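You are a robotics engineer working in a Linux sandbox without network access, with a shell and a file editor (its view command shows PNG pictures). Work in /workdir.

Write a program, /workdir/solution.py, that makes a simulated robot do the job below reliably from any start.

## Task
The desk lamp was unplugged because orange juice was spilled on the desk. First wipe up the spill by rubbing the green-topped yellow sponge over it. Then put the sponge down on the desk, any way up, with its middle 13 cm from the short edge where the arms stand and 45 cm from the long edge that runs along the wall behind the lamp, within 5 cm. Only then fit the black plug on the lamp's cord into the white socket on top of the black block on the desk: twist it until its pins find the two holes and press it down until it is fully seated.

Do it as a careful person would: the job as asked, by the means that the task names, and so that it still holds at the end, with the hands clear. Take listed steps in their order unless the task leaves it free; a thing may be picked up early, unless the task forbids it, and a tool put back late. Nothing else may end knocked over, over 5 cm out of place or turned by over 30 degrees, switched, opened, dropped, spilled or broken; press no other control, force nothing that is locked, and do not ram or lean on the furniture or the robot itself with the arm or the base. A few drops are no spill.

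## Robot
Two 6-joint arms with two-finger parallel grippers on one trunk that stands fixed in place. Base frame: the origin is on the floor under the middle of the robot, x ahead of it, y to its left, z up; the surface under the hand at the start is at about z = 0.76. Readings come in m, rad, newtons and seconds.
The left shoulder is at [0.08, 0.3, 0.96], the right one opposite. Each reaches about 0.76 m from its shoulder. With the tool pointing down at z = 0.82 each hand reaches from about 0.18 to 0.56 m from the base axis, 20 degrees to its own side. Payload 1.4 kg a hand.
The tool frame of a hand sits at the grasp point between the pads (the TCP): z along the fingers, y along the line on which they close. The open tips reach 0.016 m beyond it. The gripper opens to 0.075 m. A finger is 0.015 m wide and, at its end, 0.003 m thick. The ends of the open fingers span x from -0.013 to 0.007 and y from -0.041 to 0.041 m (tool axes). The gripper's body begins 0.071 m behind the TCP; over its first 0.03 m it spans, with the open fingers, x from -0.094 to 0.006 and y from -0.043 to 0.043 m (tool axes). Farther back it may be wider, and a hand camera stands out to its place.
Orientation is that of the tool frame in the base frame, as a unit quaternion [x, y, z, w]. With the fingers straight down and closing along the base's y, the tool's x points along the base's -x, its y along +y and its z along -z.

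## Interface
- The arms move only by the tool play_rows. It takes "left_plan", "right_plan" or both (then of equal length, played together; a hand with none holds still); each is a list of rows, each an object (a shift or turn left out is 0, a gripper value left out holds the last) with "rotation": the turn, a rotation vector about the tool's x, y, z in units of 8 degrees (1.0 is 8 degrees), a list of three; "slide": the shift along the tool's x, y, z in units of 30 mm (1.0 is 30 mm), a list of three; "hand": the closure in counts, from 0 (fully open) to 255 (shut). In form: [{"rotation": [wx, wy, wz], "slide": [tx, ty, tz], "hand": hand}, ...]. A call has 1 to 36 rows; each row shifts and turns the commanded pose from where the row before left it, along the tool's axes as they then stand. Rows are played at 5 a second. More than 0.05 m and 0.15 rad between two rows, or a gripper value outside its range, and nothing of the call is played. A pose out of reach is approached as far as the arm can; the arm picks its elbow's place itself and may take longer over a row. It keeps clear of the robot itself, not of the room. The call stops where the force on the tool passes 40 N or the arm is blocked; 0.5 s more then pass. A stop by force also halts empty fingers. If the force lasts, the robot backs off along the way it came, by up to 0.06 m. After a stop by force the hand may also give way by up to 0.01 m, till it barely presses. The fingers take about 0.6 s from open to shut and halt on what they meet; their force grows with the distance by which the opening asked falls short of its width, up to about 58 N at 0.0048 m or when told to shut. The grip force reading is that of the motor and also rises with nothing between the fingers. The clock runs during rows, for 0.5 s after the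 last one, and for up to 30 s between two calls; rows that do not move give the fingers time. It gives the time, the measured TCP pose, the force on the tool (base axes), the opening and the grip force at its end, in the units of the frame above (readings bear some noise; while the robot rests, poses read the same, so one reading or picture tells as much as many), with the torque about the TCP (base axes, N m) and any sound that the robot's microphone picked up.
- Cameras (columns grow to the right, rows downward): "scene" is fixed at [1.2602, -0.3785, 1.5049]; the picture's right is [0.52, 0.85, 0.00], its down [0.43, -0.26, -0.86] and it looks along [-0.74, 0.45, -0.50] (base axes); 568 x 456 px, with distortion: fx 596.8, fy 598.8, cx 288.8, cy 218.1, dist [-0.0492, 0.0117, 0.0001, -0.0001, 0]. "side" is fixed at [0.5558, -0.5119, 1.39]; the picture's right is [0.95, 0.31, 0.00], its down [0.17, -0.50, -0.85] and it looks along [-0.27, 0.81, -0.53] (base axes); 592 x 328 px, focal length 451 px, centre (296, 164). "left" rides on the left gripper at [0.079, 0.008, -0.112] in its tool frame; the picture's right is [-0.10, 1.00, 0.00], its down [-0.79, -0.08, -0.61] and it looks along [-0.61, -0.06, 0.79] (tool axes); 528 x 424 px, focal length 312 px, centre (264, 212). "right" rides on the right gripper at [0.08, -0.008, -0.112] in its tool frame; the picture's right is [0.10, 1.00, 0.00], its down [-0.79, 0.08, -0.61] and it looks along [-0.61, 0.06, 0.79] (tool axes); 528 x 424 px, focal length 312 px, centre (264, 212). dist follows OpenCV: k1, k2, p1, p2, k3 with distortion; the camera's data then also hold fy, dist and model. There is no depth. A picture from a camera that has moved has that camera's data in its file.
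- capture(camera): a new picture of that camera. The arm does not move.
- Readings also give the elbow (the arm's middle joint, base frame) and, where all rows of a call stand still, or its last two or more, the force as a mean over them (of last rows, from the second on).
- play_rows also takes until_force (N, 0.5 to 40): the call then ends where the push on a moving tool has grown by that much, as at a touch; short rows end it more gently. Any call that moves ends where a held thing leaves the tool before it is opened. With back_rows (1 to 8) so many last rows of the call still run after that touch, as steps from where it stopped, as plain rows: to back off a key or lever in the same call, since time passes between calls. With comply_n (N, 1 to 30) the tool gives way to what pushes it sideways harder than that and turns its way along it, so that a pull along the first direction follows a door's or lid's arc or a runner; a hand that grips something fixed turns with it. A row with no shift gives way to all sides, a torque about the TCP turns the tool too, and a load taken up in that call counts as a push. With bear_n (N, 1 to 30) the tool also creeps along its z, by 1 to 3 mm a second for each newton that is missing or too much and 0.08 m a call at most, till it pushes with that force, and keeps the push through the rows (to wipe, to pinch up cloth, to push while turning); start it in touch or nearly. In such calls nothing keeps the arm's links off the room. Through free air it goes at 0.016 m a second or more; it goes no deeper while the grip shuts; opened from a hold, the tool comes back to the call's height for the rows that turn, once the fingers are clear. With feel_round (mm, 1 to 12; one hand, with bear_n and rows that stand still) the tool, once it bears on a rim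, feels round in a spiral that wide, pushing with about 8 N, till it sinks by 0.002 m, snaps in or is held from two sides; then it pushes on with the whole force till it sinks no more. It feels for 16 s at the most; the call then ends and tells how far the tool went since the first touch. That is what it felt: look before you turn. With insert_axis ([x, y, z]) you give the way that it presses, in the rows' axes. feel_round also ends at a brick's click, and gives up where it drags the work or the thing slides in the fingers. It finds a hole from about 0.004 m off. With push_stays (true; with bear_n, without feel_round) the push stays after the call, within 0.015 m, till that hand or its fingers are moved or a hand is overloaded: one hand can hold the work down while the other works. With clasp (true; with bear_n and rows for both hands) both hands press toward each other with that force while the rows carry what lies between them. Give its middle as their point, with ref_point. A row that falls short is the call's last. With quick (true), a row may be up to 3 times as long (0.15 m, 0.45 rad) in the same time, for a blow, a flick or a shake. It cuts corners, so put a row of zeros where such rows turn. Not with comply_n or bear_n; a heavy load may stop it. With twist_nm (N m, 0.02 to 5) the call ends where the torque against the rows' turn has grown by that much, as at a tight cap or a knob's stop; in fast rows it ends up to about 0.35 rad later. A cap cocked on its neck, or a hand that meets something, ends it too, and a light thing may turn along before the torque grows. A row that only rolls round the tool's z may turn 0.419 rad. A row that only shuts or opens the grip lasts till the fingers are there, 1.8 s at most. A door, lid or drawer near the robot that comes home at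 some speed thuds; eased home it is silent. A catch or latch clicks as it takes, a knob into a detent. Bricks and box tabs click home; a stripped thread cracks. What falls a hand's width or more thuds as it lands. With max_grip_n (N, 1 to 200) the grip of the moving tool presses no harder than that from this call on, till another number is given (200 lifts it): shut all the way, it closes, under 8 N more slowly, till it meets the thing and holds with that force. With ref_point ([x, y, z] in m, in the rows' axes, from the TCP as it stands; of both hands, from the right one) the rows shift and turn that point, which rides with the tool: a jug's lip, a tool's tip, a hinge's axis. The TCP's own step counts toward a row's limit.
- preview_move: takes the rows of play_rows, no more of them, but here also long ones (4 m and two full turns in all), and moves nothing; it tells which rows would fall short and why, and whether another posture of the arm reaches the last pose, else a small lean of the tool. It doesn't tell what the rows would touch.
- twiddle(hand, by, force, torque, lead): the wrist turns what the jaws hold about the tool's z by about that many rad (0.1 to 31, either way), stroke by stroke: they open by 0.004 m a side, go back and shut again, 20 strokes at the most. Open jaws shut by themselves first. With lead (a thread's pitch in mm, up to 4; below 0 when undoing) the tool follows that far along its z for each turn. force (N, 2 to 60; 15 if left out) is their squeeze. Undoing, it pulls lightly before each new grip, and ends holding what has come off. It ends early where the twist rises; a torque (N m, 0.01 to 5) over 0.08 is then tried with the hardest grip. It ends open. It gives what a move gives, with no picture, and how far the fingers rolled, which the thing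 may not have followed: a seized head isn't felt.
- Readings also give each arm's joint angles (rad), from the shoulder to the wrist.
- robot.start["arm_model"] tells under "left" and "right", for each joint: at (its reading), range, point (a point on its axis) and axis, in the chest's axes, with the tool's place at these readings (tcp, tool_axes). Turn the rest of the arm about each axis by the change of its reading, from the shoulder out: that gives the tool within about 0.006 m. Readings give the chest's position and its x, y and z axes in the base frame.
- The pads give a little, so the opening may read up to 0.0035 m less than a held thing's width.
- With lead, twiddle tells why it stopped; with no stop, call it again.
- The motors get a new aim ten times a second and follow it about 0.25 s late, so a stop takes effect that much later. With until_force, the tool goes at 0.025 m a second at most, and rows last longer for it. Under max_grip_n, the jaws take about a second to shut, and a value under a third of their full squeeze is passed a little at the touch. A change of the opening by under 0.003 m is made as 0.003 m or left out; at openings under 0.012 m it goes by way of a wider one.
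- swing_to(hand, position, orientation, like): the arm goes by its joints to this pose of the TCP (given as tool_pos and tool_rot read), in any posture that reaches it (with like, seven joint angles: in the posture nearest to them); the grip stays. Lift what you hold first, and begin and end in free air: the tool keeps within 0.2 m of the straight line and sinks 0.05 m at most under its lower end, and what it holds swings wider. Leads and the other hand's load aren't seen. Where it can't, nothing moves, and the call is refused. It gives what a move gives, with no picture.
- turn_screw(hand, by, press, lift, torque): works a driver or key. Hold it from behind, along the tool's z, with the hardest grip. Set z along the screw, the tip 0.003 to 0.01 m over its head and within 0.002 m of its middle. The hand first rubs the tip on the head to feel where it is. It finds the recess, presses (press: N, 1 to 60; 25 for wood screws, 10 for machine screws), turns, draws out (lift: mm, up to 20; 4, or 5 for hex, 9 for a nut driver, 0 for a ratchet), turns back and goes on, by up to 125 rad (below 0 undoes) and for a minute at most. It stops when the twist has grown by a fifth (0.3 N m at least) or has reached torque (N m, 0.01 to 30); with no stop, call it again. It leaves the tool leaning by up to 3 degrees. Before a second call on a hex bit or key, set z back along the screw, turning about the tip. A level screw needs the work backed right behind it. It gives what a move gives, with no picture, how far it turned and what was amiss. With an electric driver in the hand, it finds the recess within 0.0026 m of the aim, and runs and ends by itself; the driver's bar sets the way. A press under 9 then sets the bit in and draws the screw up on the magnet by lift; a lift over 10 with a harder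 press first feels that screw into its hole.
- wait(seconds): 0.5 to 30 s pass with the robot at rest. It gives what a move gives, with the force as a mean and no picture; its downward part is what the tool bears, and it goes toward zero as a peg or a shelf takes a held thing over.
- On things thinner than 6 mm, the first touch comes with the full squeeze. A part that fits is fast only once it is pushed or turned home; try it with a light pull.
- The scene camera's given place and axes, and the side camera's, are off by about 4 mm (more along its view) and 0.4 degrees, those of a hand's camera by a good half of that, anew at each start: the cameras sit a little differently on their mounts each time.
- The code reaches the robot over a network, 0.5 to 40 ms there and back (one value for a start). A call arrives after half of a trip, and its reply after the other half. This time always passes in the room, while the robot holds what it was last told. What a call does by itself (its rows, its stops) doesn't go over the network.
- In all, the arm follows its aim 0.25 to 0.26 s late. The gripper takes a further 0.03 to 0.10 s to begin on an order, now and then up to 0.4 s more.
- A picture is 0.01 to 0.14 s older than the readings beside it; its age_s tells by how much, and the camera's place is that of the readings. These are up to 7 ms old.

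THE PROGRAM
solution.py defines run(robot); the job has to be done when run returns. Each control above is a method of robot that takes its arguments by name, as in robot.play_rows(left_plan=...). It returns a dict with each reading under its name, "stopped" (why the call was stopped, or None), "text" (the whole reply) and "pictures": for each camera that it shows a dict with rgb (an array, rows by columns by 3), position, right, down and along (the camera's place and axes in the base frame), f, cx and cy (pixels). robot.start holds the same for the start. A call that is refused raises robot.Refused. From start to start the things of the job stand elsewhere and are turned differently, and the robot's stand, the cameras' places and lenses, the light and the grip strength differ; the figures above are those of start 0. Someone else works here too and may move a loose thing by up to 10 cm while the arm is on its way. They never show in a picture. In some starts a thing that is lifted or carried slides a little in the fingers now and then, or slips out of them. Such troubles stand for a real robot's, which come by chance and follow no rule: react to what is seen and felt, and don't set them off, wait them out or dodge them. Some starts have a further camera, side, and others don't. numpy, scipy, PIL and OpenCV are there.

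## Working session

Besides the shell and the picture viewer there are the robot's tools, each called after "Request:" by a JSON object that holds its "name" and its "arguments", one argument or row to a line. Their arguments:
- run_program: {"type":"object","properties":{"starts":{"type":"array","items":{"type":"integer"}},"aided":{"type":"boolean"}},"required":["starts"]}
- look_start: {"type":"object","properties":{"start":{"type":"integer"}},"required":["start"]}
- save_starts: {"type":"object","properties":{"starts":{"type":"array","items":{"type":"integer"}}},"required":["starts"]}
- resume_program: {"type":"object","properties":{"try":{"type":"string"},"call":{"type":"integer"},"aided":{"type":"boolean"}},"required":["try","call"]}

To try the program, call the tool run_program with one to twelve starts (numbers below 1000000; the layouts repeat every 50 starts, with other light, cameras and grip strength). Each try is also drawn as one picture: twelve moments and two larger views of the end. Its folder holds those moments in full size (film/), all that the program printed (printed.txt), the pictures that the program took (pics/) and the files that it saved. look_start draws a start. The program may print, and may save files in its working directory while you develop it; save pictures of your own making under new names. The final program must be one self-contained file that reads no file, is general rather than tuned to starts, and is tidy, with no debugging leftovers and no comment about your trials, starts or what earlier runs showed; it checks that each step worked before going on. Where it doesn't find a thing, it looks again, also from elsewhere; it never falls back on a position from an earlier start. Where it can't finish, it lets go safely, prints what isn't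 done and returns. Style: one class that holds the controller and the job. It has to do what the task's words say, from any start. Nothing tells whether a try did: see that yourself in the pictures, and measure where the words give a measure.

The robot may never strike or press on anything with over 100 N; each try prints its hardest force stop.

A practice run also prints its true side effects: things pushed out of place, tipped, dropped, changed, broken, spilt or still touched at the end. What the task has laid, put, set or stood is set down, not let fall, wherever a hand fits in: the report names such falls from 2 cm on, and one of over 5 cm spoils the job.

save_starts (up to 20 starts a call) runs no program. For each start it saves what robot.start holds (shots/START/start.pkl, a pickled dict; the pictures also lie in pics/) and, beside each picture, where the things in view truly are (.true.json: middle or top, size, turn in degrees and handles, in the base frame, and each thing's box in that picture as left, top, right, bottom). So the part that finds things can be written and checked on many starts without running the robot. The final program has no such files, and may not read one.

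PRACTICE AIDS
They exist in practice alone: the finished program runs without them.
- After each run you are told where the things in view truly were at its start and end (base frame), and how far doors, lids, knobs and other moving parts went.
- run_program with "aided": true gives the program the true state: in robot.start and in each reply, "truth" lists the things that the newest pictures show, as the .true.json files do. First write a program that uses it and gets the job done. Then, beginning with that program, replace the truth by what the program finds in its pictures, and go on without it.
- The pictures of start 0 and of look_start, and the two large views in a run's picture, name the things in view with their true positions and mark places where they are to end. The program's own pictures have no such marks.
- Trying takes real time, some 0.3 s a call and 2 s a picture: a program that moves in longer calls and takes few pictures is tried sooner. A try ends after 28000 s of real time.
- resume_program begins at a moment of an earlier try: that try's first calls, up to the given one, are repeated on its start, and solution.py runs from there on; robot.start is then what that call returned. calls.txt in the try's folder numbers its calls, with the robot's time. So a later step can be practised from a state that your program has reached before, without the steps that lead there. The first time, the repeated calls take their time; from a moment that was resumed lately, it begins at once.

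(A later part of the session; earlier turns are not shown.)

```bash
cd /workdir && cat src/e_plug.py src/r_plug.py src/s_fit.py
```

```text
# ------------------------------------------------------------------------ plug
# A plug's pose is the middle of its face and its axes: x through the pins, z toward the cord.

def behind_plug(points, eye, both_ways=False):
    """Whether the plug's body lies on the line of sight to points; all in the plug's frame."""
    depths = np.arange(-0.048, 0.049 if both_ways else 0.0, 0.002)
    probes = points[..., None, :] + depths[:, None] * unit(points - eye)[..., None, :]
    radius = np.interp(probes[..., 2], *PLUG_PROFILE[1:].T, left=0.0, right=0.0)
    return (np.hypot(probes[..., 0], probes[..., 1]) < radius).any(-1)


def plug_contour(view, face, axes):
    """Points on the outline of the plug's body as a view shows it, and their outward normals."""
    eye = (view.p - face) @ axes
    edges = np.diff(PLUG_PROFILE, axis=0)
    facets = unit(edges[:, ::-1] * [-1, 1])
    around = heading(np.arange(48) * np.pi / 24 + azimuth_of(eye))
    rims = PLUG_PROFILE[1:-1, :1, None] * UP + PLUG_PROFILE[1:-1, 1:, None] * around
    slopes = facets[:, :1, None] * UP + facets[:, 1:, None] * around
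    below, above = (slopes[:-1] * (rims - eye)).sum(-1), (slopes[1:] * (rims - eye)).sum(-1)
    on = below * above < 0
    on[3:, 1::2] = False
    points, normals = [rims[on]], [unit(slopes[:-1] * abs(above)[..., None] + slopes[1:] * abs(below)[..., None])[on]]
    s = np.arange(0.0015, 0.039, 0.0024)
    radius, facet = np.interp(s, *PLUG_PROFILE[1:].T), facets[np.searchsorted(PLUG_PROFILE[:, 0], s) - 1]
    cosine = (radius + facet[:, 0] / facet[:, 1] * (s - eye[2])) / max(np.hypot(*eye[:2]), 1e-6)
    for sign in (-1, 1):
        outward = heading(azimuth_of(eye) + sign * np.arccos(np.clip(cosine, -1, 1)))
        points.append((s[:, None] * UP + radius[:, None] * outward)[abs(cosine) < 1])
        normals.append((facet[:, :1] * UP + facet[:, 1:] * outward)[abs(cosine) < 1])
    points, normals = np.vstack(points), np.vstack(normals)
    keep = ~behind_plug(points + 0.0008 * normals, eye, True)
    return face + points[keep] @ axes.T, normals[keep] @ axes.T


def glow(view):
    """A picture in which the plug is darker than the wood, its shadow and the socket's plate."""
    if not hasattr(view, "glow"):
        red, blue = view.rgb[..., 0], view.rgb[..., 2]
        view.glow = np.sqrt(blur(np.maximum(1.7 * red - 0.9 * blue, 0), 0.6) + 6)
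    return view.glow


def rest_height(axes):
    """How high the face of a plug that rests on the desk in this attitude is above it."""
    up = axes[2]
    body = PLUG_PROFILE[:, 1] * np.hypot(up[0], up[1]) - PLUG_PROFILE[:, 0] * up[2]
    return max(body.max(), (PIN_LENGTH - PIN_RADIUS) * up[2] + PIN_RADIUS + PIN_OFFSET * abs(up[0]) * (up[2] < 0.95))


def plug_candidates(views, points, allowed):
    """Where on a level grid a dark thing of the plug's size may be, best first."""
    cell = np.linalg.norm(points[0, 1] - points[0, 0])
    best = np.full(allowed.shape, -1.0)
    for height in (0.018, 0.034):
        dark, weight = gather(views, points + height * UP, lambda rgb: (1 - woodiness(rgb)) * ramp(rgb[..., 1], 150, 110))
        wood, _ = gather(views, points + height * UP, woodiness)
        best = np.maximum(best, mean_within(dark, weight, 0, 0.012 / cell, 0.3)
                          + 0.5 * mean_within(wood, weight, 0.03 / cell, 0.04 / cell, 0.5) - 0.5)
    return [(points[at] + 0.026 * UP, value) for at, value in peaks(np.where(allowed, best, -1.0), 3, 10)]


def search_plug(views, guess, span, floor):
    """The likeliest poses in which the plug rests at this height near a guess."""
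    shifts = level_grid(np.zeros(3), span, 0.003).reshape(-1, 3)
    attitudes = [(0.0, 0.0)] + [(tilt, azimuth) for tilt in np.radians([12, 30, 48, 62, 76, 90, 104])
                                for azimuth in np.arange(0, 2 * np.pi, np.pi / (4 if tilt < 0.3 else 10))]
    found = []
    for tilt, azimuth in attitudes:
        axes = rot(UP * azimuth) @ rot([tilt, 0.0, 0.0])
        face = np.r_[(guess - PLUG_MIDDLE * axes[:, 2])[:2], floor + rest_height(axes)]
        score = np.zeros(len(shifts))
        for view in views:
            points, normals = (part[::2] for part in plug_contour(view, face, axes))
            moved = (project(view, face + shifts) - project(view, face))[:, None]
            inner, outer = project(view, points - 0.0025 * normals) + moved, project(view, points + 0.0025 * normals) + moved
            rise = np.clip(sample(glow(view), outer) - sample(glow(view), inner), -3.0, 4.0)
            score += ((rise - 3.0 * sample(wood_of(view), inner)) * sample(view.clear, outer)).mean(1)
        found.append(Record(score=score.max(), face=face + shifts[score.argmax()], axes=axes, swell=0.0))
    return sorted(found, key=lambda plug: -plug.score)[:5]


def wood_of(view):
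    if not hasattr(view, "wood"):
        view.wood = woodiness(blur(view.rgb, 0.6))
    return view.wood


def pin_contour(view, face, axes):
    """Points on the outlines of the pins as a view shows them, and their outward normals."""
    eye = (view.p - face) @ axes
    ends = np.array([[sign * PIN_OFFSET, 0.0, PIN_RADIUS - PIN_LENGTH] for sign in (-1, 1)])[:, None]
    across = unit(np.cross(UP, ends - eye))
    angles = np.radians(np.r_[[-90] * 6, -60:61:20, [90] * 6])[:, None]
    rises = np.r_[np.linspace(0.014, 0, 6), np.zeros(7), np.linspace(0, 0.014, 6)][:, None]
    normals = (np.sin(angles) * across + np.cos(angles) * unit(np.cross(across, ends - eye))).reshape(-1, 3)
    points = (ends + rises * UP).reshape(-1, 3) + PIN_RADIUS * normals
    keep = ~behind_plug(points + 0.0012 * UP, eye, True)
    return face + points[keep] @ axes.T, normals[keep] @ axes.T


def edge_offsets(view, points, normals, reach, shiny=False):
    """How far outward the picture's edge lies from each point of an outline, and how clear it is."""
    step = 0.0002
    offsets = np.arange(-round(reach / step) - 4, round(reach / step) + 5) * step
    pixels = project(view, points[:, None] + offsets[:, None] * normals[:, None])
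    width = np.linalg.norm(points[0] - view.p) / view.focal[0]
    level = np.sqrt(sample(view.rgb, pixels) @ PIN_CONTRASTS + 30) if shiny else sample(glow(view), pixels)
    rise = gaussian_filter1d(level, (0.8 if shiny else 0.6) * width / step, axis=1, order=1) * width / step
    if shiny:
        rise = np.linalg.norm(rise, axis=-1)
    at = (np.minimum(rise, 1.5 + 0.2 * (rise - 1.5)) * np.exp(-0.5 * (offsets / reach) ** 2))[:, 4:-4].argmax(1) + 4
    each = np.arange(len(points))
    for _ in range(3):
        at = np.clip(at + np.sign(rise[each, at + 1] - rise[each, at - 1]).astype(int), 1, len(offsets) - 2)
    clear = ramp(rise[each, at], 0.15, 0.6) * (sample(view.clear, pixels).min(1) > 0.5) * (abs(offsets[at]) <= reach)
    return offsets[at], clear


def fit_plug(views, start, spread, reaches=(0.004, 0.003, 0.002, 0.0015, 0.0012), play=0.0, expected=None, pins=False):
    """Draw the plug's outline onto the pictures' edges.

    The spread tells how far its middle, its attitude and the swell of its outline may be from what
    is expected; the play, how far each view may be off on its own.
    """
    expected = expected or start
    spread = np.r_[spread, [max(play, 1e-6)] * 3 * len(views)]
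    middle, axes, swell, shifts = middle_of(start), start.axes, start.swell, np.zeros((len(views), 3))
    for reach in reaches:
        rows, offsets, weights = [], [], []
        for (k, view), shiny in product(enumerate(views), (False, True)[:1 + (pins and reach < 0.0025)]):
            face = middle - PLUG_MIDDLE * axes[:, 2] + shifts[k]
            points, normals = (pin_contour if shiny else plug_contour)(view, face, axes)
            if len(points):
                offset, clear = edge_offsets(view, points + (not shiny) * swell * normals, normals, reach, shiny)
                row = np.zeros((len(points), len(spread)))
                row[:, :3] = row[:, 7 + 3 * k:10 + 3 * k] = normals
                row[:, 3:6], row[:, 6] = np.cross(points - middle, normals), not shiny
                rows.append(row), offsets.append(offset), weights.append(clear)
        rows, offsets, weights = np.vstack(rows), np.concatenate(offsets), np.concatenate(weights)
        off = np.r_[middle - middle_of(expected), rotvec(axes @ expected.axes.T), swell - expected.swell, shifts.ravel()]
        change = np.zeros(len(spread))
        for _ in range(4):
            trust = weights / (1 + ((offsets - rows @ change) / (0.35 * reach)) ** 2) ** 2 / 0.0006 ** 2
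            change = np.linalg.solve(rows.T * trust @ rows + np.diag(spread ** -2.0), rows.T * trust @ offsets - off / spread ** 2)
        middle, axes, swell = middle + change[:3], rot(change[3:6]) @ axes, swell + change[6]
        shifts = shifts + change[7:].reshape(-1, 3)
    face, misses = middle - PLUG_MIDDLE * axes[:, 2], offsets - rows @ change
    return Record(face=face, axes=axes, swell=swell, faces=face + shifts, match=(weights * (abs(misses) < 0.0007)).mean(),
                  score=(weights * np.exp(-0.5 * (misses / 0.0003) ** 2)).sum() - 0.5 * (((off + change) / spread) ** 2).sum())


def middle_of(plug):
    return plug.face + PLUG_MIDDLE * plug.axes[:, 2]


def moved_plug(plug, shift, turn=(0.0, 0.0, 0.0)):
    """The plug, shifted and turned about its middle."""
    middle, spin = middle_of(plug), rot(turn)
    moved = {name: middle + shift + (getattr(plug, name) - middle) @ spin.T for name in ("face", "cord") if hasattr(plug, name)}
    return Record(**{**vars(plug), **moved, "axes": spin @ plug.axes})


def fit_held_plug(views, hold, rolls):
    """The plug's pose in the tool's frame, where it may have slid and turned between the pads."""
    views = [Record(**{**vars(view), "p": (view.p - view.tool[0]) @ view.tool[1], "axes": view.tool[1].T @ view.axes})
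             for view in views]
    spread = [0.003, 0.002, 0.003, 0.15, 0.15, 0.15, 0.0001]
    starts = [moved_plug(hold, [x, 0.0, z], [0.0, tilt, 0.0])
              for x, z, tilt in product((0.0, -0.007, 0.007), (0.0, -0.007, 0.007), (0.0, -0.3, 0.3))]
    body = max((fit_plug(views, start, spread, expected=hold) for start in starts), key=lambda fit: fit.score)
    fits = []
    for roll in rolls:
        start, expected = (moved_plug(plug, 0.0, roll * plug.axes[:, 2]) for plug in (body, hold))
        fits.append(fit_plug(views, start, spread, (0.002, 0.0015, 0.001, 0.001), expected=expected, pins=True))
    return max(zip(fits, rolls), key=lambda pair: pair[0].score - 3.0 * abs(pair[1]))[0]


def mask_plug(view, face, axes):
    """Mark the part of a picture that the plug covers."""
    covered = np.zeros(view.clear.shape, np.uint8)
    pins = pin_contour(view, face, axes)[0]
    sides = (pins - face) @ axes[:, 0] > 0
    for outline in (plug_contour(view, face, axes)[0], pins[sides], pins[~sides]):
        if len(outline):
            cv2.fillConvexPoly(covered, cv2.convexHull(np.rint(project(view, outline)).astype(np.int32)), 1)
    return Record(**{**vars(view), "clear": view.clear * (1 - cv2.dilate(covered, np.ones((7, 7), np.uint8)))})


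def pin_evidence(view, face, axes, rolls):
    """For each roll of the plug about its axis: the sum of the edge strength along its pins, and how much of them shows."""
    eye = (view.p - face) @ axes
    middles = (PIN_OFFSET * heading(np.stack([rolls, rolls + np.pi], 1))[:, :, None]
               - np.linspace(0.002, PIN_LENGTH - 0.002, 11)[:, None] * UP)
    across = unit(np.cross(UP, middles - eye))
    pixels = project(view, face + (middles[..., None, :] + PIN_RADIUS * np.array([-1.6, -0.45, 0.45, 1.6])[:, None]
                                   * across[..., None, :]) @ axes.T)
    level = np.sqrt(sample(view.rgb, pixels) + 6)
    sides = np.linalg.norm(level[..., [0, 3], :] - level[..., [1, 2], :], axis=-1)
    shown = ~behind_plug(middles + 0.0015 * UP, eye, True) & (sample(view.clear, pixels).min(-1) > 0.5)
    return (np.minimum(sides.min(-1) + 0.3 * sides.max(-1), 4.0) * shown).sum((1, 2)), shown.sum((1, 2))


def roll_plug(views, plug, favour):
    """Turn a fitted plug about its axis to where the pictures show its pins; favour rates the pins' directions."""
    rolls = np.radians(np.arange(0, 180, 2))
    total, shown = np.sum([pin_evidence(view, face, plug.axes, rolls) for view, face in zip(views, plug.faces)], 0)
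    score = gaussian_filter1d(total / (shown + 10), 1.5, mode="wrap") + favour(heading(rolls) @ plug.axes.T)
    best = rolls[score.argmax()]
    plug.axes, plug.rolls = plug.axes @ rot(UP * best), np.roll(score, -score.argmax())
    plug.sure = score.max() - score[abs(wrap(rolls - best, np.pi)) > 0.45].max()
    return plug


def trace_cord(views, plug, onward):
    """Follow the first stretch of the cord from the plug's back, as points; in the end it runs onward and down."""
    step, turns = 0.007, np.arange(8) * np.pi / 4
    bends = np.vstack([[0.0, 0.0]] + [size * heading(turns + 2 * size)[:, :2] for size in (0.17, 0.4, 0.7)])
    paths = (plug.face + (PLUG_PROFILE[-1, 0] + 0.003) * plug.axes[:, 2])[None, None]
    ways, scores = plug.axes[None, :, 2], np.zeros(1)
    for count in range(18):
        first = unit(np.cross(ways, [0.36, 0.48, 0.8]))
        ways = unit(ways[:, None] + bends[:, :1] * first[:, None] + bends[:, 1:] * np.cross(ways, first)[:, None])
        ends = paths[:, None, -1] + step * ways
        scores = (scores[:, None] - (2.0 + 0.3 * count) * (bends ** 2).sum(1) - 20.0 * (ends[..., 2] < DESK_Z)
                  + 0.8 * (count > 2) * np.minimum(ways @ onward, 0.5) - 1.5 * (count > 5) * np.maximum(ways[..., 2], 0))
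        for view, face in zip(views, plug.faces):
            across = 0.0055 * unit(np.cross(ways, ends - view.p))
            pixels = project(view, ends + face - plug.face + np.array([-1, 0, 1])[:, None, None, None] * across)
            left, middle, right = sample(glow(view), pixels)
            scores += (np.clip(np.minimum(left, right) - middle, -0.5, 3.0) - 2.0 * sample(wood_of(view), pixels[1])
                       ) * sample(view.clear, pixels).min(0)
        order = np.argsort(-scores.ravel())
        order = order[np.sort(np.unique(np.rint(ends.reshape(-1, 3)[order] / 0.002), axis=0, return_index=True)[1])[:400]]
        paths = np.concatenate([paths[order // len(bends)], ends.reshape(-1, 1, 3)[order]], 1)
        ways, scores = ways.reshape(-1, 3)[order], scores.ravel()[order]
    return paths[0, :15]


def measure_gap(view, socket, azimuth):
    """The plug that a view shows upright on the socket, with the gap under its face; None if there is none."""
    axes = rot(UP * azimuth)
    seen = track_socket(mask_plug(mask_plug(view, socket, axes), socket + PIN_LENGTH * UP, axes), socket, azimuth)
    starts = [Record(face=(seen.middle if seen else socket) + gap * UP, axes=axes, swell=-0.0003) for gap in np.arange(0, 0.021, 0.004)]
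    plug = max((fit_plug([view], start, [0.0005, 0.0005, 0.01, 0.03, 0.03, 0.01, 0.0002]) for start in starts), key=lambda fit: fit.score)
    plug.gap = plug.face[2] - starts[0].face[2]
    return plug if plug.match > 0.3 else None


def plug_grasps(neck_leans, ring_leans, step):
    """Tool poses in the plug's frame that take it by the neck or by the wide ring, from all round."""
    turn, lean, neck = np.array([(turn, lean, neck) for neck, leans in ((1, neck_leans), (0, ring_leans))
                                 for lean in leans for turn in range(0, 360, step)], float).T
    turn, lean, neck = np.radians(turn), np.radians(lean), neck > 0
    axes = leaning(turn, lean)
    height = np.where(neck, 0.0215 + 0.01 * np.cos(lean) + 0.008 * np.sin(lean), 0.008)
    return Record(p=height[:, None] * UP - axes @ PINCH_POINT, axes=axes, lean=lean, neck=neck,
                  width=np.where(neck, 0.024, 0.036), opening=np.where(neck, 0.042, 0.052))


def as_grasps(hold, grasp):
    """A measured hold as a list of one grasp."""
    return pick(Record(**{**vars(grasp), "p": -hold.face @ hold.axes, "axes": hold.axes.T}), np.newaxis)


def pick(record, index):
    return Record(**{name: np.asarray(values)[index] for name, values in vars(record).items()})


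def tool_at(face, axes, grasp):
    """Where the tool is when it holds a plug that has this pose."""
    return face + grasp.p @ axes.T, axes @ grasp.axes


def cord_pinch(p, axes, cord):
    """How far the closing fingers, or the palm, would push the cord aside."""
    x, y, z = np.moveaxis((cord - p[..., None, :]) @ axes, -1, 0)
    between = np.minimum(0.006 - x, 0.695 * (x + 0.004) - 0.719 * (z - 0.016)) + 0.004
    return np.maximum(np.minimum(between, np.maximum(abs(y) - 0.009, -0.065 - z)), 0).max(-1)


def slack_cord(plug, onward):
    """How the cord is likely to leave a plug that has been put down, when it runs on in this direction."""
    angles = np.linspace(0, np.pi / 2, 6)[:, None]
    arch = plug.face + 0.055 * plug.axes[:, 2] + 0.02 * (np.sin(angles) * plug.axes[:, 2] + (1 - np.cos(angles)) * onward)
    return np.vstack([arch, arch[-1] + np.outer([0.01, 0.02, 0.03], onward)])

    # --------------------------------------------------------- finding the plug

    def measure_plug(self, guess):
        """Picture a place from several sides and fit the plug that rests there; None if there is none."""
        views = []
        for swing, lean, height in ((-40, 20, 0.92), (40, 20, 0.92), (0, 45, 0.9), (-35, 50, 0.89), (35, 50, 0.89)):
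            views += filter(None, [self.look_from(guess, swing, lean, height)])
            if len(views) < 2:
                continue
            points = level_grid([guess[0], guess[1], DESK_Z], 0.05, 0.003)
            guess = plug_candidates(views, points, self.room_distance(points + 0.02 * UP) > 0.01)[0][0]
            fits = [fit_plug(views, start, [0.01] * 3 + [0.3] * 3 + [0.0004], play=0.0012) for start in search_plug(views, guess, 0.015)]
            plug = max(fits, key=lambda fit: fit.match)
            roll_plug(views, plug, lambda pins: -abs(pins[:, 2]))
            resting = abs(plug.face[2] - DESK_Z - rest_height(plug.axes)) < 0.008
            if len(views) >= 3 and (plug.match < 0.4 or plug.match > 0.55 and plug.sure > 0.4 and resting):
                break
        if len(views) < 2 or plug.match < 0.47:
            return None
        plug.cord = trace_cord(views, plug, self.desk_axes()[0])
        return plug

    def find_plug(self):
        along, across = self.desk_axes()
        points = level_grid(self.corner + 0.3 * (along - across), 0.29, 0.004, self.desk_azimuth)
        allowed = (self.room_distance(points + 0.02 * UP) > 0.012) & (np.linalg.norm(points - self.socket, axis=-1) < 0.36)
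        for swing in (0, 35, -35):
            views = [self.look_from(self.socket - 0.05 * along - 0.14 * across, swing, 0, 0.99)]
            views = [*filter(None, views), *self.fresh_views()]
            for guess, _ in plug_candidates(views, points, allowed)[:2]:
                plug = self.measure_plug(guess)
                if plug:
                    self.plug = plug
                    return plug
        raise GiveUp("the plug was not found")

    def refit_plug(self, plug, span):
        """The plug's pose by one more picture from close by, or None if it is no longer there."""
        view = self.look()
        shifts = [np.zeros(3)] + [span * sign * view.axes[:, k] for k in (0, 1) for sign in (-1, 1)]
        fits = [fit_plug([view], moved_plug(plug, shift), [0.002] * 3 + [0.03] * 3 + [0.0001], expected=plug) for shift in shifts]
        fit = max(fits, key=lambda fit: fit.score)
        return Record(**{**vars(plug), **vars(fit)}) if fit.match > 0.35 else None

    def take_plug(self, plug, grasp):
        """Close the fingers on the plug; give its pose in the tool's frame, or None."""
        p, axes = tool_at(plug.face, plug.axes, grasp)
        self.travel(p - APPROACH * axes[:, 2], axes, opening=grasp.opening, within=0.004)
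        self.lead, back = np.zeros(6), -0.012 * axes[:, 2]
        for short in (0.02, 0.0, 0.0, None):
            plug = self.refit_plug(plug, 0.003)
            if plug is None:
                break
            p, axes = tool_at(plug.face, plug.axes, grasp)
            if short is None or np.linalg.norm((p - self.pose()[0]) @ axes / [0.002, 0.004, 0.003]) < 1:
                self.grip(0.0, max_grip_n=200)
                if abs(self.opening() - grasp.width) > 0.005:
                    break
                p, axes = self.pose()
                hold = Record(face=(plug.face - p) @ axes, axes=axes.T @ plug.axes, swell=plug.swell)
                return moved_plug(hold, -middle_of(hold) * [0, 1, 0])
            if not self.approach(p - short * axes[:, 2], axes, [back], 0.002):
                break
        self.let_go(grasp.opening)
        return None

    @staticmethod
    def carrying(hold, face, axes):
        """Where the tool has to be for the plug that it holds to have this pose."""
        tool = axes @ hold.axes.T
        return face - tool @ hold.face, tool

    def held(self, hold):
        """The pose of the plug in the hand, in the base frame."""
        p, axes = self.pose()
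        return Record(face=p + axes @ hold.face, axes=axes @ hold.axes)

    def carry_plug(self, hold, p, axes):
        """Take the plug to a pose of the tool, no higher than need be; tell whether it is still in the hand."""
        arrived = self.travel(p, axes, DESK_Z + 0.06, PLUG_BALLS, step=0.02) and self.rest(1)
        self.plug = self.held(hold)
        return arrived and self.holding()

    def inspect_plug(self, hold, rolls):
        """Measure how the plug sits in the hand, with the bare desk behind it; None if it is lost."""
        along, across = self.desk_axes()
        p = self.socket - 0.06 * along - 0.13 * across + 0.03 * UP
        leans = np.radians(np.arange(0, 61, 5))
        axes = leaning(self.radial(p), leans)
        axes = axes[np.minimum(self.margin(p, axes), 0.2).argmax()]
        if not self.carry_plug(hold, p, axes):
            return None
        view = self.look()
        return Record(**vars(fit_held_plug([view], hold, rolls)), view=view)

    # --------------------------------------------------------- fitting the plug

    def hover(self, hold, socket, axes, height, within):
        """Hold the plug with its pins so high above the holes, coming from above."""
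        p, tool = self.carrying(hold, socket + (PIN_LENGTH + height) * UP, axes)
        aside = 0.008 * heading(self.radial(socket) - np.pi / 2)
        tips = hold.face - PIN_LENGTH * hold.axes[:, 2]
        return self.approach(p, tool, [0.015 * UP + aside, 0.015 * UP], np.array([within, within, 0.003]), tips) and self.holding()

    def sunk(self, hold, socket):
        """How deep the pins are below the socket's plate, by the readings less what the links give."""
        return socket[2] + PIN_LENGTH - self.held(hold).face[2] - FLEX * max(self.force()[2], 0.0)

    def wiggle(self, hold, radius, twist):
        """Lead the pins round in a circle, twisting the plug to and fro."""
        (p, axes), tips = self.aim[self.side], hold.face - PIN_LENGTH * hold.axes[:, 2]
        poses = []
        for phase in np.linspace(0, 1, 17)[1:]:
            size = np.sin(np.pi * phase) ** 0.5 if phase < 1 else 0.0
            turned = rot(UP * twist * size * np.sin(6 * np.pi * phase)) @ axes
            poses.append((p + (axes - turned) @ tips + radius * size * heading(4 * np.pi * phase), turned))
        return self.follow(poses, 0.03)

    def press_home(self, hold):
        """Press the plug down, harder and harder, until it snaps in; tell whether it did."""
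        point = middle_of(hold)
        for force in (10, 15, 20, 24, 28, 31, 34):
            if not self.bear(point, -force * UP) or "snap" in self.state["text"] or self.force()[2] > 33:
                break
        return "snap" in self.state["text"]
```

```bash
cd /workdir && cat src/c_socket.py src/d_desk.py dev/devtools.py dev/e14.py dev/off.py dev/build.sh
```

```text
# ---------------------------------------------------------------------- socket

def find_holes(view, guess, span):
    """The socket's two holes near a guessed middle, as pixels, or None."""
    cell = 0.0005
    points = level_grid(guess, span + 0.03, cell)
    rgb, seen = seen_at(view, points)
    grey = blur(rgb.mean(-1), 1.0)
    plate = cv2.morphologyEx(grey, cv2.MORPH_CLOSE, (ring_kernel(0, 11) > 0).astype(np.uint8))
    spots = blur((plate - grey) / (plate + 10) * seen, 2.5)
    border = cv2.erode(grey, (ring_kernel(11, 13) > 0).astype(np.uint8))
    spots *= (border > 0.55 * plate) & (plate > 25)
    found = [(np.array(at), value) for at, value in peaks(spots, 8, 14) if value > 0.12]
    best = None
    for (a, first), (b, second) in combinations(found, 2):
        apart = np.linalg.norm(a - b) * cell / (2 * PIN_OFFSET)
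        row, column = (a + b) // 2
        paleness = rgb[row, column].min() / (rgb[row, column].max() + 4)
        off = np.linalg.norm(points[row, column] - guess)
        if abs(apart - 1) < 0.17 and paleness > 0.5 and off < span and (best is None or min(first, second) > best[0]):
            best = min(first, second), a, b
    if best is None:
        return None
    holes = []
    for row, column in best[1:]:
        window = np.s_[max(row - 10, 0):row + 11, max(column - 10, 0):column + 11]
        depth = 1 - grey[window] / plate[window]
        weight = np.maximum(depth - 0.4 * depth.max(), 0)
        holes.append((points[window] * weight[..., None]).sum((0, 1)) / weight.sum())
    return project(view, np.array(holes))


def find_ring(view, middle, wave):
    """Pixels on the thin ring round the socket's holes, which may seem shifted (wave 1) or oval (wave 2)."""
    angles = np.linspace(0, 2 * np.pi, 72, endpoint=False)
    radii = SOCKET_RING + np.arange(-30, 31) * 0.0002
    around = angles[:, None] + np.linspace(-0.04, 0.04, 5)
    rgb, seen = seen_at(view, middle + radii[:, None, None] * heading(around)[:, None])
    level = np.log(rgb.mean((2, 3)) + 8)
    seen = minimum_filter1d(seen.all(2), 13, axis=1)
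    valley = (gaussian_filter1d(level, 6, axis=1) - gaussian_filter1d(level, 1.5, axis=1)) * seen
    valley = np.clip(valley, -0.03, 0.03) + 0.05 * np.clip(valley, -0.2, 0.2)
    waves = np.c_[np.ones(72), np.cos(wave * angles), np.sin(wave * angles)]
    shapes = np.array(list(product(range(-12, 13, 2), range(-10, 11, 2), range(-10, 11, 2)))) @ waves.T + 30
    expected = shapes[valley[np.arange(72), np.rint(shapes).astype(int)].sum(1).argmax()]
    near = np.where(abs(np.arange(61) - expected[:, None]) < 5, valley, -1.0)
    at = np.clip(near.argmax(1), 1, 59)
    before, deepest, after = (valley[np.arange(72), at + k] for k in (-1, 0, 1))
    good = (deepest > 0.006) & (deepest >= np.maximum(before, after))
    if good.sum() < max(0.55 * seen[:, 30].sum(), 20):
        return np.zeros((0, 2))
    radius = radii[at] + 0.0001 * (before - after) / np.minimum(before - 2 * deepest + after, -1e-9)
    return project(view, (middle + radius[:, None] * heading(angles))[good])


def find_outline(view, middle, azimuth):
    """Pixels on the plate's rounded edges that face away from the camera, and how far out they should seem."""
    pixels, widths = [], []
    depths = PLATE_HALF + np.arange(-60, 61) * 0.0002
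    each = np.arange(23)
    for outward in heading(azimuth + np.arange(4) * np.pi / 2):
        slant = (PLATE_HALF - (view.p - middle) @ outward) / (view.p[2] - SOCKET_Z)
        lines = middle + 0.003 * (each[:, None, None] - 11) * np.cross(UP, outward) + depths[:, None] * outward
        rgb, seen = seen_at(view, lines)
        grey = rgb[..., 2]
        drop = -gaussian_filter1d(grey, 2, axis=1, order=1) * minimum_filter1d(seen, 25, axis=1)
        at = drop[:, 12:-12].argmax(1) + 12
        good = (drop[each, at] > 0) & (grey[each, at + 12] < 0.7 * grey[each, at - 12]) & (slant > -0.2)
        if good.sum() >= 5:
            slope = np.median([(at[j] - at[i]) / (j - i) for i, j in combinations(each[good], 2)])
            good &= abs(at - slope * each - np.median((at - slope * each)[good])) < 5
        if good.sum() >= 5:
            pixels += list(project(view, lines[each, at][good]))
            widths += [PLATE_HALF - PLATE_ROUNDING * (1 + slant - np.hypot(1, slant))] * good.sum()
    return np.reshape(pixels, (-1, 2)), np.array(widths)


def socket_misfit(view, marks, middle, azimuth):
    """How far the holes, the ring and the plate's edges miss a socket at this place, in units of their noise."""
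    hole_misses = np.zeros(0)
    if marks.holes is not None:
        holes = project(view, middle + np.outer([-1, 1], heading(azimuth) * PIN_OFFSET))
        if (holes[1] - holes[0]) @ (marks.holes[1] - marks.holes[0]) < 0:
            holes = holes[::-1]
        hole_misses = (holes - marks.holes).ravel() / 0.3
    pixels = np.vstack([marks.ring, marks.outline])
    points = on_plane(view, pixels, middle[2]) - middle
    outward = unit(points)
    square = outward[len(marks.ring):]
    square[:] = heading(azimuth + np.rint((azimuth_of(square) - azimuth) / (np.pi / 2)) * np.pi / 2)
    beyond = (points * outward).sum(1) - np.r_[np.full(len(marks.ring), SOCKET_RING), marks.widths]
    rim = middle + points - outward * beyond[:, None]
    expected = project(view, rim)
    along = unit(project(view, rim + 1e-4 * np.cross(UP, outward)) - expected)
    off = pixels - expected
    return np.r_[hole_misses, off[:, 0] * along[:, 1] - off[:, 1] * along[:, 0]]


def socket_marks(view, guess, span):
    """What a view shows of the socket near a guessed place, or None."""
    holes = find_holes(view, guess, span)
    if holes is None:
        return None
    ends = on_plane(view, holes, SOCKET_Z)
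    ring = find_ring(view, ends.mean(0), 2)
    outline, widths = find_outline(view, ends.mean(0), azimuth_of(ends[1] - ends[0]))
    return Record(holes=holes, ring=ring, outline=outline, widths=widths) if len(ring) + len(outline) >= 20 else None


def track_socket(view, middle, azimuth):
    """Where one view shows the socket whose place is nearly known, or None; its holes may be hidden."""
    x, spread = np.zeros(4), np.array([0.003, 0.003, 0.002, 0.015])
    for close in (False, True):
        seen = middle + x[:3]
        outline, widths = find_outline(view, seen, azimuth + x[3])
        marks = Record(holes=None, outline=outline, widths=widths, ring=find_ring(view, seen, 1) if close else np.zeros((0, 2)))
        fit = least_squares(lambda x: np.r_[x / spread, socket_misfit(view, marks, middle + x[:3], azimuth + x[3])],
                            x, x_scale=spread, loss="soft_l1", max_nfev=20)
        x = fit.x
    if (abs(fit.fun[4:]) < 1.5).sum() < 16:
        return None
    return Record(middle=middle + x[:3], azimuth=azimuth + x[3], marks=marks)


def find_fingertip(view, pixel):
    """The apex of a finger near a pixel, or None where the background does not set it off."""
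    left, top = np.rint(pixel).astype(int) - 20
    patch = view.rgb[top:top + 41, left:left + 41]
    level = cv2.resize(blur(patch[..., 0] - 0.3 * patch[..., 2], 0.6), None, fx=4, fy=4, interpolation=cv2.INTER_CUBIC)
    dark, light = np.percentile(level, 4), np.median(level)
    _, labels = cv2.connectedComponents((level < (dark + light) / 2).astype(np.uint8))
    roots = labels[-1][labels[-1] > 0]
    if len(roots) == 0 or light < 1.4 * dark + 15:
        return None
    rows, columns = np.nonzero(labels == np.bincount(roots).argmax())
    apex = rows.min()
    if not (16 < apex < 130 and 6 < np.ptp(columns[rows < apex + 8]) < 28 and 28 < np.ptp(columns[rows < apex + 32]) < 64):
        return None
    return np.array([columns[rows < apex + 8].mean(), apex]) / 4 - 0.375 + [left, top]


# ------------------------------------------------------ desk, sponge and spill

def lemon(rgb):
    """How much more green a colour has than the desk's wood; the juice has some, the sponge much."""
    return WOOD_CHROMA.mean() - chroma(rgb).mean(-1)


def woodiness(rgb):
    red, blue = np.moveaxis(chroma(rgb), -1, 0)
    return ramp(red - blue, 0.35, 0.5) * ramp(red, 0.1, 0.2) * ramp(blue, -0.1, -0.2) * ramp(rgb[..., 0], 35, 65)


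def bulky_things(views, points):
    """The cells of a grid on the desk that things wider than a hand cover."""
    wood, weight = gather(views, points, woodiness)
    covered = ((wood + 0.3) / (weight + 1) < 0.3).astype(np.uint8)
    return cv2.morphologyEx(covered, cv2.MORPH_OPEN, np.ones((11, 11))) > 0


def box_distance(points, middle, yaw, half):
    beyond = abs((points - middle) @ rot(UP * yaw)) - half
    return np.linalg.norm(np.maximum(beyond, 0), axis=-1) + np.minimum(beyond.max(-1), 0)


def edge_distance(views, origin, outward, along, reach):
    """How far from the origin the desk's top ends in one direction, or None; `along` spans the edge."""
    depths = np.arange(*reach, 0.002)
    points = origin + depths[:, None, None] * outward + along
    total, weight = np.zeros((2, len(depths)))
    for view in views:
        rgb, seen = seen_at(view, points)
        level = np.log(rgb + 10)
        step = abs(np.roll(level, 3, 0) + np.roll(level, 2, 0) - np.roll(level, -2, 0) - np.roll(level, -3, 0)).mean(-1)
        wood = woodiness(np.roll(rgb, 5, 0))
        seen &= np.roll(seen, 5, 0) & np.roll(seen, -3, 0)
        count = seen.sum(1)
        sharp = maximum_filter1d((ramp(step, 0.08, 0.4) * wood * seen).sum(1) / np.maximum(count, 1), 5)
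        total += sharp * np.minimum(count, 25)
        weight += np.minimum(count, 25)
    score = gaussian_filter1d(total / (weight + 15), 2)[5:-5]
    crests = np.nonzero((score == maximum_filter1d(score, 21)) & (score > max(0.25, 0.6 * score.max())))[0]
    return depths[5 + crests[0]] if len(crests) else None


def sponge_corners(middle, yaw, shrink=0.0):
    corners = np.array(list(product((-1, 1), repeat=3))) * (SPONGE_SIZE / 2 - [shrink, shrink, 0.001])
    return middle + corners @ rot(UP * yaw).T


def fit_sponge(view, guess, span):
    """The middle and the long axis' azimuth of the sponge that lies near a guess, or None."""
    cell, z = 0.001, DESK_Z + SPONGE_SIZE[2] / 2
    points = level_grid([guess[0], guess[1], z], span + 0.08, cell)
    rgb, seen = seen_at(view, points)
    mask = ((blur(lemon(rgb), 1.0) > 0.27) & seen).astype(np.uint8)
    mask = cv2.morphologyEx(cv2.morphologyEx(mask, cv2.MORPH_CLOSE, np.ones((9, 9))), cv2.MORPH_OPEN, np.ones((9, 9)))
    count, labels, stats, _ = cv2.connectedComponentsWithStats(mask)
    if count < 2 or stats[1:, 4].max() * cell ** 2 < 0.002:
        return None
    cells = np.nonzero(labels == 1 + stats[1:, 4].argmax())
    directions = heading(np.linspace(0, 2 * np.pi, 72, endpoint=False))
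    reach = points[cells] @ directions.T
    inside = cv2.erode(seen.astype(np.uint8), np.ones((9, 9)), borderValue=0)[cells][reach.argmax(0)] > 0
    if inside.sum() < 45:
        return None

    def misfit(x):
        corners = on_plane(view, project(view, sponge_corners([x[0], x[1], z], x[2], SPONGE_ROUNDING)), z)
        return (((corners @ directions.T).max(0) + SPONGE_ROUNDING + x[3] - reach.max(0)) / 0.001)[inside]

    fit = min((least_squares(misfit, [*points[cells].mean(0)[:2], yaw, 0.0], x_scale=[0.01, 0.01, 0.2, 0.01], loss="soft_l1")
               for yaw in np.arange(4) * np.pi / 4), key=lambda fit: fit.cost)
    if abs(fit.fun).mean() > 2.5 or abs(fit.x[3]) > 0.006:
        return None
    return Record(middle=np.r_[fit.x[:2], z], yaw=fit.x[2])


def juice_map(views, points, sponge):
    """For each point of a level grid, how much yellower than the wood it looks, and how well it is seen."""
    total, weight = np.zeros((2,) + points.shape[:2], np.float32)
    for view in views:
        rgb, seen = seen_at(view, points)
        tint = blur(lemon(rgb), 1.0)
        other = (abs(blur(chroma(rgb), 1.0) - WOOD_CHROMA).max(-1) > 0.38) | (tint > 0.24) | (rgb[..., 1] < 45)
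        if sponge is not None:
            outline = np.zeros(view.clear.shape, np.float32)
            corners = project(view, sponge_corners(sponge.middle, sponge.yaw, -0.005))
            cv2.fillConvexPoly(outline, cv2.convexHull(np.rint(corners).astype(np.int32)), 1.0)
            other |= sample(outline, project(view, points)) > 0
        good = (cv2.erode((seen & ~other).astype(np.uint8), np.ones((3, 3))) > 0) & (rgb.max(-1) < 253)
        if good.sum() > 500:
            light = np.log(rgb[..., 1] + 3)
            tint += 0.12 * np.clip(light - np.median(light[good]), -0.4, 0.3)
            total += np.clip(tint - np.median(tint[good]), -0.05, 0.15) * good
            weight += good
    return total / np.maximum(weight, 1), weight


def find_juice(views, points, allowed, sponge, least):
    """The points of a level grid that the largest puddle covers; none if it has less than this area."""
    cell = np.linalg.norm(points[0, 1] - points[0, 0])
    tint, _ = juice_map(views, points, sponge)
    mask = cv2.morphologyEx(((tint > 0.06) & allowed).astype(np.uint8), cv2.MORPH_OPEN, np.ones((3, 3)))
    count, labels, stats, _ = cv2.connectedComponentsWithStats(mask)
    if count < 2 or stats[1:, 4].max() * cell ** 2 < least:
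        return np.zeros((0, 3))
    return points[labels == 1 + stats[1:, 4].argmax()]

import pickle, time
np.set_printoptions(precision=1,suppress=True,linewidth=200,floatmode='fixed')
class Tap:
    """Records every reply, for offline replay."""
    def __init__(s,robot): s.robot=robot; s.start=robot.start; s.Refused=robot.Refused; s.log=[]; s.truth=robot.start.get('truth')
    def __getattr__(s,name):
        def call(**k):
            r=getattr(s.robot,name)(**k); s.log.append((name,k,r)); s.truth=r.get('truth') or s.truth
            if r.get('stopped') or 'out of reach' in r['text'] or 'heard' in r['text']:
                s.say('  !',(r.get('stopped') or '')[:70],[l[:60] for l in r['text'].split('\n') if 'reach' in l or 'heard' in l])
            return r
        return call
    def say(s,*a):
        open('trace.txt','a').write('%3d '%len(s.log)+' '.join(str(x) for x in a)+'\n')
class Dev(LampJob):
    def __init__(s,robot): super().__init__(Tap(robot)); s.say=s.robot.say
    def show(s,tag='',what='lamp plug'):
        r=s.state; k=s.side; p,R=s.pose(); t=s.thing(what)
        s.say(tag,'p',p*1000,'az %.0f lean %.0f'%(np.degrees(azimuth_of(R[:,1]))-90,np.degrees(np.arccos(-R[2,2]))),'F',r[k+'_wrist_force'],'w',r[k+'_grip_width'],t and (t['centre'],t.get('yaw'),t.get('tilt')))
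    def thing(s,n):
        for t in s.robot.truth or []:
            if t['name']==n: return t
    def note(s,**k): s.robot.log.append(('note',k,s.state))
    def save(s): pickle.dump((s.robot.start,s.robot.log,dict(joint_error=s.joint_error,camera_error=s.camera_error,socket=s.socket,desk_azimuth=s.desk_azimuth,corner=s.corner,bulky=s.bulky,sponge=s.sponge)),open('log.pkl','wb'))
def prep(d):
    V=list(d.first_views.values()); sp=sponge_candidates(V)[0][0]
    C=[c for c,_ in socket_candidates(V) if np.linalg.norm(c-sp)<0.45]
    d.choose_arm(C[0]); d.find_socket(C); d.find_sponge(sp); d.find_corner(); d.map_desk()
def run(robot):
    d=Dev(robot)
    try:
        prep(d)
        G=plug_grasps(range(25,86,5),range(25,71,5),5); fit,flip=d.socket_merit(G,0.008)
        for attempt in range(3):
            plug=d.find_plug(); d.say('plug',plug.face*1000,'%.2f %.2f'%(plug.match,plug.sure),len(plug.faces),'swell',plug.swell*1000)
            i,m=d.plan_plug(plug,G,fit); g=pick(G,i); d.say('plan %.2f'%m,g.neck,np.degrees(g.lean))
            hold0=d.take_plug(plug,g); d.show('took')
            if hold0 is None: continue
            d.note(hold=vars(hold0))
            hold=d.inspect_plug(hold0,np.radians([0,-15,15,-30,30])); d.show('inspect')
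            if hold: break
        d.say('hold',(hold.face-hold0.face)*1000,np.degrees(rotvec(hold0.axes.T@hold.axes)),'%.2f'%hold.match)
        A=d.socket_axes(flip[i]); S=d.socket; d.lead=np.zeros(6)
        if not d.carry_plug(hold,*d.carrying(hold,S+0.045*UP,A)): return
        d.hover(hold,S,A,0.012,0.002); v=d.look(); d.show('hover')
        h2=fit_held_plug([hold.view,v],hold,[0.0]); d.say('hold2',(h2.face-hold.face)*1000,np.degrees(rotvec(hold.axes.T@h2.axes)),'%.2f'%h2.match); hold=h2
        w=d.held(hold); t=track_socket(mask_plug(v,w.face,w.axes),S,d.desk_azimuth); d.say('socket',(t.middle-S)*1000); S=t.middle
        d.hover(hold,S,A,0.005,0.001)
        def st(tag): d.show(tag+' off %s sunk %.1f'%((d.held(hold).face-S)[:2]*1000,d.sunk(hold,S)*1000))
        st('low'); a=d.aim[d.side]
        d.follow([(a[0]-0.014*UP,a[1])]*2,0.004); d.look(); st('down')
        for r in (0.004,0.007):
            if d.sunk(hold,S)>0.0025: break
            d.wiggle(hold,r,0.1); d.look(); st('wiggle')
        if d.sunk(hold,S)>0.0025:
            for f in (10,15,20,24,28,31,34):
                ok=d.bear(middle_of(hold),-f*UP); st('press %d'%f)
                if not ok or 'snap' in d.state['text']: break
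            d.bear(middle_of(hold),-2*UP); d.look(); st('unload')
            p,R=d.pose(); d.let_go(0.05,-0.05*unit(R[:,2]*[1,1,0])+0.015*UP); d.look(); d.show('end')
    finally: d.save()
"""Offline helpers: build the class from src and wrap a fake robot."""
import pickle, glob, json, types, numpy as np, cv2, sys
def load():
    src=''.join(open(f).read() for f in sorted(glob.glob('/workdir/src/[a-y]_*.py')))
    m=types.ModuleType('sol'); exec(compile(src,'sol','exec'),m.__dict__); open('/tmp/sol.py','w').write(src); return m
class Fake:
    class Refused(Exception): pass
    def __init__(s,start): s.start=pickle.load(open(f'/workdir/shots/{start}/start.pkl','rb')) if isinstance(start,int) else start
def truth(s):
    T={}
    for c in ('scene','side','left','right'):
        try: t=json.load(open(f'/workdir/shots/{s}/pics/000_{c}.true.json'))['things']
        except OSError: continue
        for x in t: T.setdefault(x['name'],x)
    return T
def replay(S,run,side=None,upto=None):
    """A job object with the hand views of a run (no calibration yet)."""
    start,log,*cal=pickle.load(open(f'/workdir/runs/{run}/log.pkl','rb'))
    f=Fake(start); d=S.LampJob(f); d.log=log; vars(d).update(cal[0] if cal else {})
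    for i,(name,k,r) in enumerate(log[:upto]):
        if name=='capture' and k['camera'] in ('left','right'):
            d.side=k['camera']; f.capture=lambda camera,r=r:r; v=d.look(); v.truth={t['name']:t for t in r.get('truth',[])}; v.call=i+1
        elif name=='note': d.notes=getattr(d,'notes',[])+[(len(d.views),k)]
        elif name!='capture': d.state=r
    return d
def show(ims,n,sc=1,out='/tmp/m.png',gamma=1):
    ims=[cv2.resize(np.clip(255*(np.clip(i,0,255)/255.)**gamma,0,255).astype(np.uint8),None,fx=sc,fy=sc,interpolation=cv2.INTER_CUBIC if sc>1 else cv2.INTER_AREA) for i in ims]
    ims=[np.dstack([i]*3) if i.ndim==2 else i[...,::-1] for i in ims]
    H=max(i.shape[0] for i in ims); W=max(i.shape[1] for i in ims)
    ims=[cv2.copyMakeBorder(np.ascontiguousarray(i),0,H-i.shape[0],0,W-i.shape[1],0) for i in ims]
    while len(ims)%n: ims.append(np.zeros_like(ims[0]))
    cv2.imwrite(out,np.vstack([np.hstack(ims[k:k+n]) for k in range(0,len(ims),n)]))
RUNS=['021_start%d'%s for s in (0,1,2,4,7,8,9,10,12,13,18,20)]+['022_start%d'%s for s in (29,30,31,32,36,40,43,45)]
def job(S,run,marks=range(2,7)):
    """Replayed and calibrated job (calibration cached)."""
    import os
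    d=replay(S,run)
    d.n=int(run.split('start')[1]); d.T={}
    for v in d.views:
        for k,t in v.truth.items(): d.T.setdefault(k,t)
    f=f'/tmp/cal_{run}.pkl'
    if not os.path.exists(f):
        sock=np.array(d.T['desk socket']['centre']); sock[2]=S.SOCKET_Z; d.socket=sock; d.desk_azimuth=np.radians(d.T['desk socket']['yaw'])
        for i in marks:
            if d.mark_socket(d.views[i],d.socket,0.06): d.calibrate()
        pickle.dump((d.joint_error,d.camera_error,d.socket,d.desk_azimuth),open(f,'wb'))
    d.joint_error,d.camera_error,d.socket,d.desk_azimuth=pickle.load(open(f,'rb'))
    for v in d.views: d.place(v)
    return d
def true_plug(S,t,off=0):
    """Truth as (face, axes); the sign of a lying plug's tilt follows from the pins' direction table."""
    yaw,tilt=np.radians(t['yaw']),np.radians(t['tilt']); return np.array(t['centre'])+off,yaw,tilt
def draw_plug(S,v,face,axes,n=150,half=0.05,pins=True):
    c=face+0.01*axes[:,2]; x=S.project(v,c); r=half*v.focal[0]/np.linalg.norm(c-v.p)
    im=255*(S.sample(v.rgb,x-np.stack(np.meshgrid(np.linspace(-r,r,n),np.linspace(-r,r,n)),-1)).clip(0,255)/255)**0.7
    P=S.plug_contour(v,face,axes)[0]
    Q=np.array([face+axes@[k*S.PIN_OFFSET,0,-z] for k in (-1,1) for z in (0.008,0.013,0.019)])
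    for pts,col in ((P,(0,255,0)),(Q,(0,160,255))):
        for u in np.rint(((x-S.project(v,pts))/r+1)/2*(n-1)).astype(int):
            if 0<=u.min() and u.max()<n-1: im[u[1]:u[1]+1+(pts is Q),u[0]:u[0]+1+(pts is Q)]=col
    return im
def rejob(S,run):
    """A run's views, placed by the calibration that the run saved."""
    d=replay(S,run)
    for v in d.views: d.place(v)
    return d
def fit_views(S,d,views,guess):
    fits=[S.fit_plug(views,st,[0.01]*3+[0.3]*3+[0.0004],play=0.0012) for st in S.search_plug(views,np.array(guess),0.015,S.DESK_Z)]
    plug=max(fits,key=lambda f:f.match); S.roll_plug(views,plug,lambda pins:-abs(pins[:,2])); plug.cord=S.trace_cord(views,plug,d.desk_axes()[0]); return plug
def dots(S,v,pts,col=(0,255,0)):
    im=(255*(v.rgb.clip(0,255)/255)**0.7)
    for u in np.rint(S.project(v,pts)).astype(int): cv2.circle(im,(int(u[0]),int(u[1])),1,col,-1)
    return im[::-1,::-1]
#!/bin/bash
cd /workdir; cat src/[a-y]_*.py dev/devtools.py dev/$1.py > solution.py; python3 -m py_compile solution.py
```

```bash
cd /workdir && ls runs | tail -12 && cat runs/026_start1/trace.txt && cat runs/026_start39/trace.txt | tail -30
```

```text
022_start40
022_start43
022_start45
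023_start1
024_start39
024_start4
024_start5
025_start39
026_start1
026_start2
026_start39
026_start5
  1   !  ['right hand out of reach, approached as far as the arm can: r']
 42 plug [554.6 248.0 777.7] 0.78 0.40 5 swell -0.33107210264717896
 42 plan 0.99 True 50.0
 55 took p [544.8 245.1 816.0] az -23 lean 51 F [-3.4, 0.5, 1.4] w 0.0241 ([0.557, 0.251, 0.789], -30.0, 8)
 59 inspect p [467.6 247.9 837.6] az -8 lean 0 F [-4.9, 0.5, 0.1] w 0.0241 ([0.458, 0.254, 0.815], -19.0, 49)
 59 hold [ 0.1 -0.2 -0.4] [-1.8  0.2  2.1] 0.65
 64 hover p [522.9 379.4 874.2] az 8 lean 49 F [0.3, -0.3, 1.7] w 0.0244 ([0.533, 0.381, 0.847], 0.0, 2)
 64 hold2 [-0.5 -0.3  1.2] [ 1.1  0.6 -2.8] 0.56
 64 socket [-1.2 -0.3  0.6]
 67 low off [-0.1 -0.2] sunk -6.6 p [520.6 376.9 867.6] az 11 lean 49 F [-0.9, -0.4, 1.5] w 0.0244 ([0.53, 0.379, 0.841], 2.0, 2)
 69 down off [0.4 0.8] sunk 1.1 p [521.0 377.9 858.6] az 11 lean 49 F [-3.3, -1.6, 7.0] w 0.0241 ([0.531, 0.38, 0.832], 2.0, 2)
 71 wiggle off [2.7 1.1] sunk 6.1 p [522.7 378.4 855.0] az 11 lean 50 F [1.3, 0.4, 0.1] w 0.0239 ([0.531, 0.381, 0.828], 0.0, 4)
 72 press 10 off [0.0 0.6] sunk 8.1 p [520.5 377.9 851.5] az 10 lean 49 F [2.2, 0.8, 7.5] w 0.0239 ([0.531, 0.381, 0.827], 0.0, 4)
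 73 press 15 off [-3.2  0.2] sunk 14.1 p [517.8 377.6 844.9] az 10 lean 48 F [2.2, 0.2, 10.9] w 0.0241 ([0.531, 0.381, 0.822], 0.0, 2)
 74 press 20 off [-7.0  0.2] sunk 17.9 p [514.4 377.7 839.9] az 11 lean 47 F [0.3, -0.3, 16.4] w 0.0241 ([0.531, 0.381, 0.821], 0.0, 2)
 75 press 24 off [-9.1 -0.9] sunk 22.7 p [512.9 376.6 834.5] az 10 lean 46 F [2.3, 0.6, 19.6] w 0.0241 ([0.531, 0.381, 0.821], 0.0, 2)
 76   ! stopped in row 3 (left hand): the arm was blocked; the commanded pose  []
 76 press 28 off [0.7 0.2] sunk 13.5 p [520.7 377.4 846.2] az 10 lean 50 F [-6.0, -0.9, 6.7] w 0.0241 ([0.53, 0.38, 0.82], 0.0, 1)
 78 unload off [ 0.2 -0.4] sunk 14.4 p [520.5 376.9 845.9] az 10 lean 49 F [-2.9, -1.0, 4.1] w 0.0241 ([0.53, 0.381, 0.82], 0.0, 2)
 83 end p [453.8 366.4 883.0] az 10 lean 42 F [-2.0, -0.8, -2.7] w 0.0502 ([0.53, 0.38, 0.82], 0.0, 1)
  1   !  ['right hand out of reach, approached as far as the arm can: r']
 36 plug [468.7 270.8 775.4] 0.84 0.84 3 swell -0.627501519674331
 36 plan 0.87 True 50.0
 46 took p [465.6 237.7 786.5] az -90 lean 41 F [0.5, -1.0, 1.9] w 0.0239 ([0.47, 0.262, 0.778], -1.0, 92)
 50 inspect p [469.8 248.3 829.5] az -8 lean 1 F [6.9, -1.0, -0.4] w 0.0239 ([0.456, 0.251, 0.807], 65.0, 54)
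 50 hold [0.3 0.8 1.4] [-3.2  1.6  5.2] 0.63
 55 hover p [528.3 387.9 872.6] az -70 lean 52 F [0.9, -1.2, 1.0] w 0.0239 ([0.532, 0.378, 0.847], -6.0, 1)
 55 hold2 [-0.2 -0.1 -0.1] [-0.0 -0.2 -2.4] 0.62
 55 socket [-1.4  0.1  0.6]
 59 low off [-1.8 -0.3] sunk -5.6 p [524.1 387.6 864.8] az -68 lean 52 F [0.9, 0.7, 1.3] w 0.0239 ([0.528, 0.378, 0.839], -3.0, 1)
 61 down off [0.8 0.9] sunk 1.6 p [526.3 388.8 857.2] az -68 lean 52 F [0.7, 1.1, 3.3] w 0.0239 ([0.53, 0.38, 0.832], -3.0, 1)
 62   ! stopped in row 10 (left hand): the arm was blocked; the commanded pose []
 63 wiggle off [1.3 1.3] sunk 3.7 p [527.3 389.1 855.6] az -67 lean 52 F [2.8, 1.5, 1.1] w 0.0232 ([0.532, 0.378, 0.829], -1.0, 5)
 64 press 10 off [0.4 3.3] sunk 6.0 p [526.6 390.8 851.5] az -67 lean 52 F [2.0, 0.7, 9.7] w 0.0232 ([0.532, 0.378, 0.828], 0.0, 5)
 65 press 15 off [-2.3  6.7] sunk 13.6 p [524.1 393.6 843.4] az -67 lean 50 F [-3.3, -2.9, 12.8] w 0.0232 ([0.531, 0.38, 0.821], 0.0, 2)
 66 press 20 off [-2.3  7.6] sunk 14.8 p [524.1 394.4 840.7] az -67 lean 50 F [0.9, -0.5, 19.4] w 0.0232 ([0.531, 0.38, 0.819], 0.0, 2)
 67   !  ['heard: snap']
 67 press 24 off [-3.1  7.6] sunk 18.2 p [523.3 394.3 836.6] az -67 lean 50 F [-0.8, -0.6, 22.6] w 0.0232 ([0.53, 0.38, 0.816], 0.0, 1)
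 69 unload off [-1.0  5.2] sunk 17.5 p [524.9 392.2 841.7] az -67 lean 51 F [-3.2, -3.1, 2.5] w 0.0232 ([0.53, 0.38, 0.816], 0.0, 1)
 73   ! stopped in row 2 (left hand): the arm was blocked (forearm on somethin []
 74 end p [502.3 385.0 871.4] az -73 lean 52 F [-4.5, -3.1, -1.4] w 0.0502 ([0.53, 0.38, 0.816], 0.0, 1)
```

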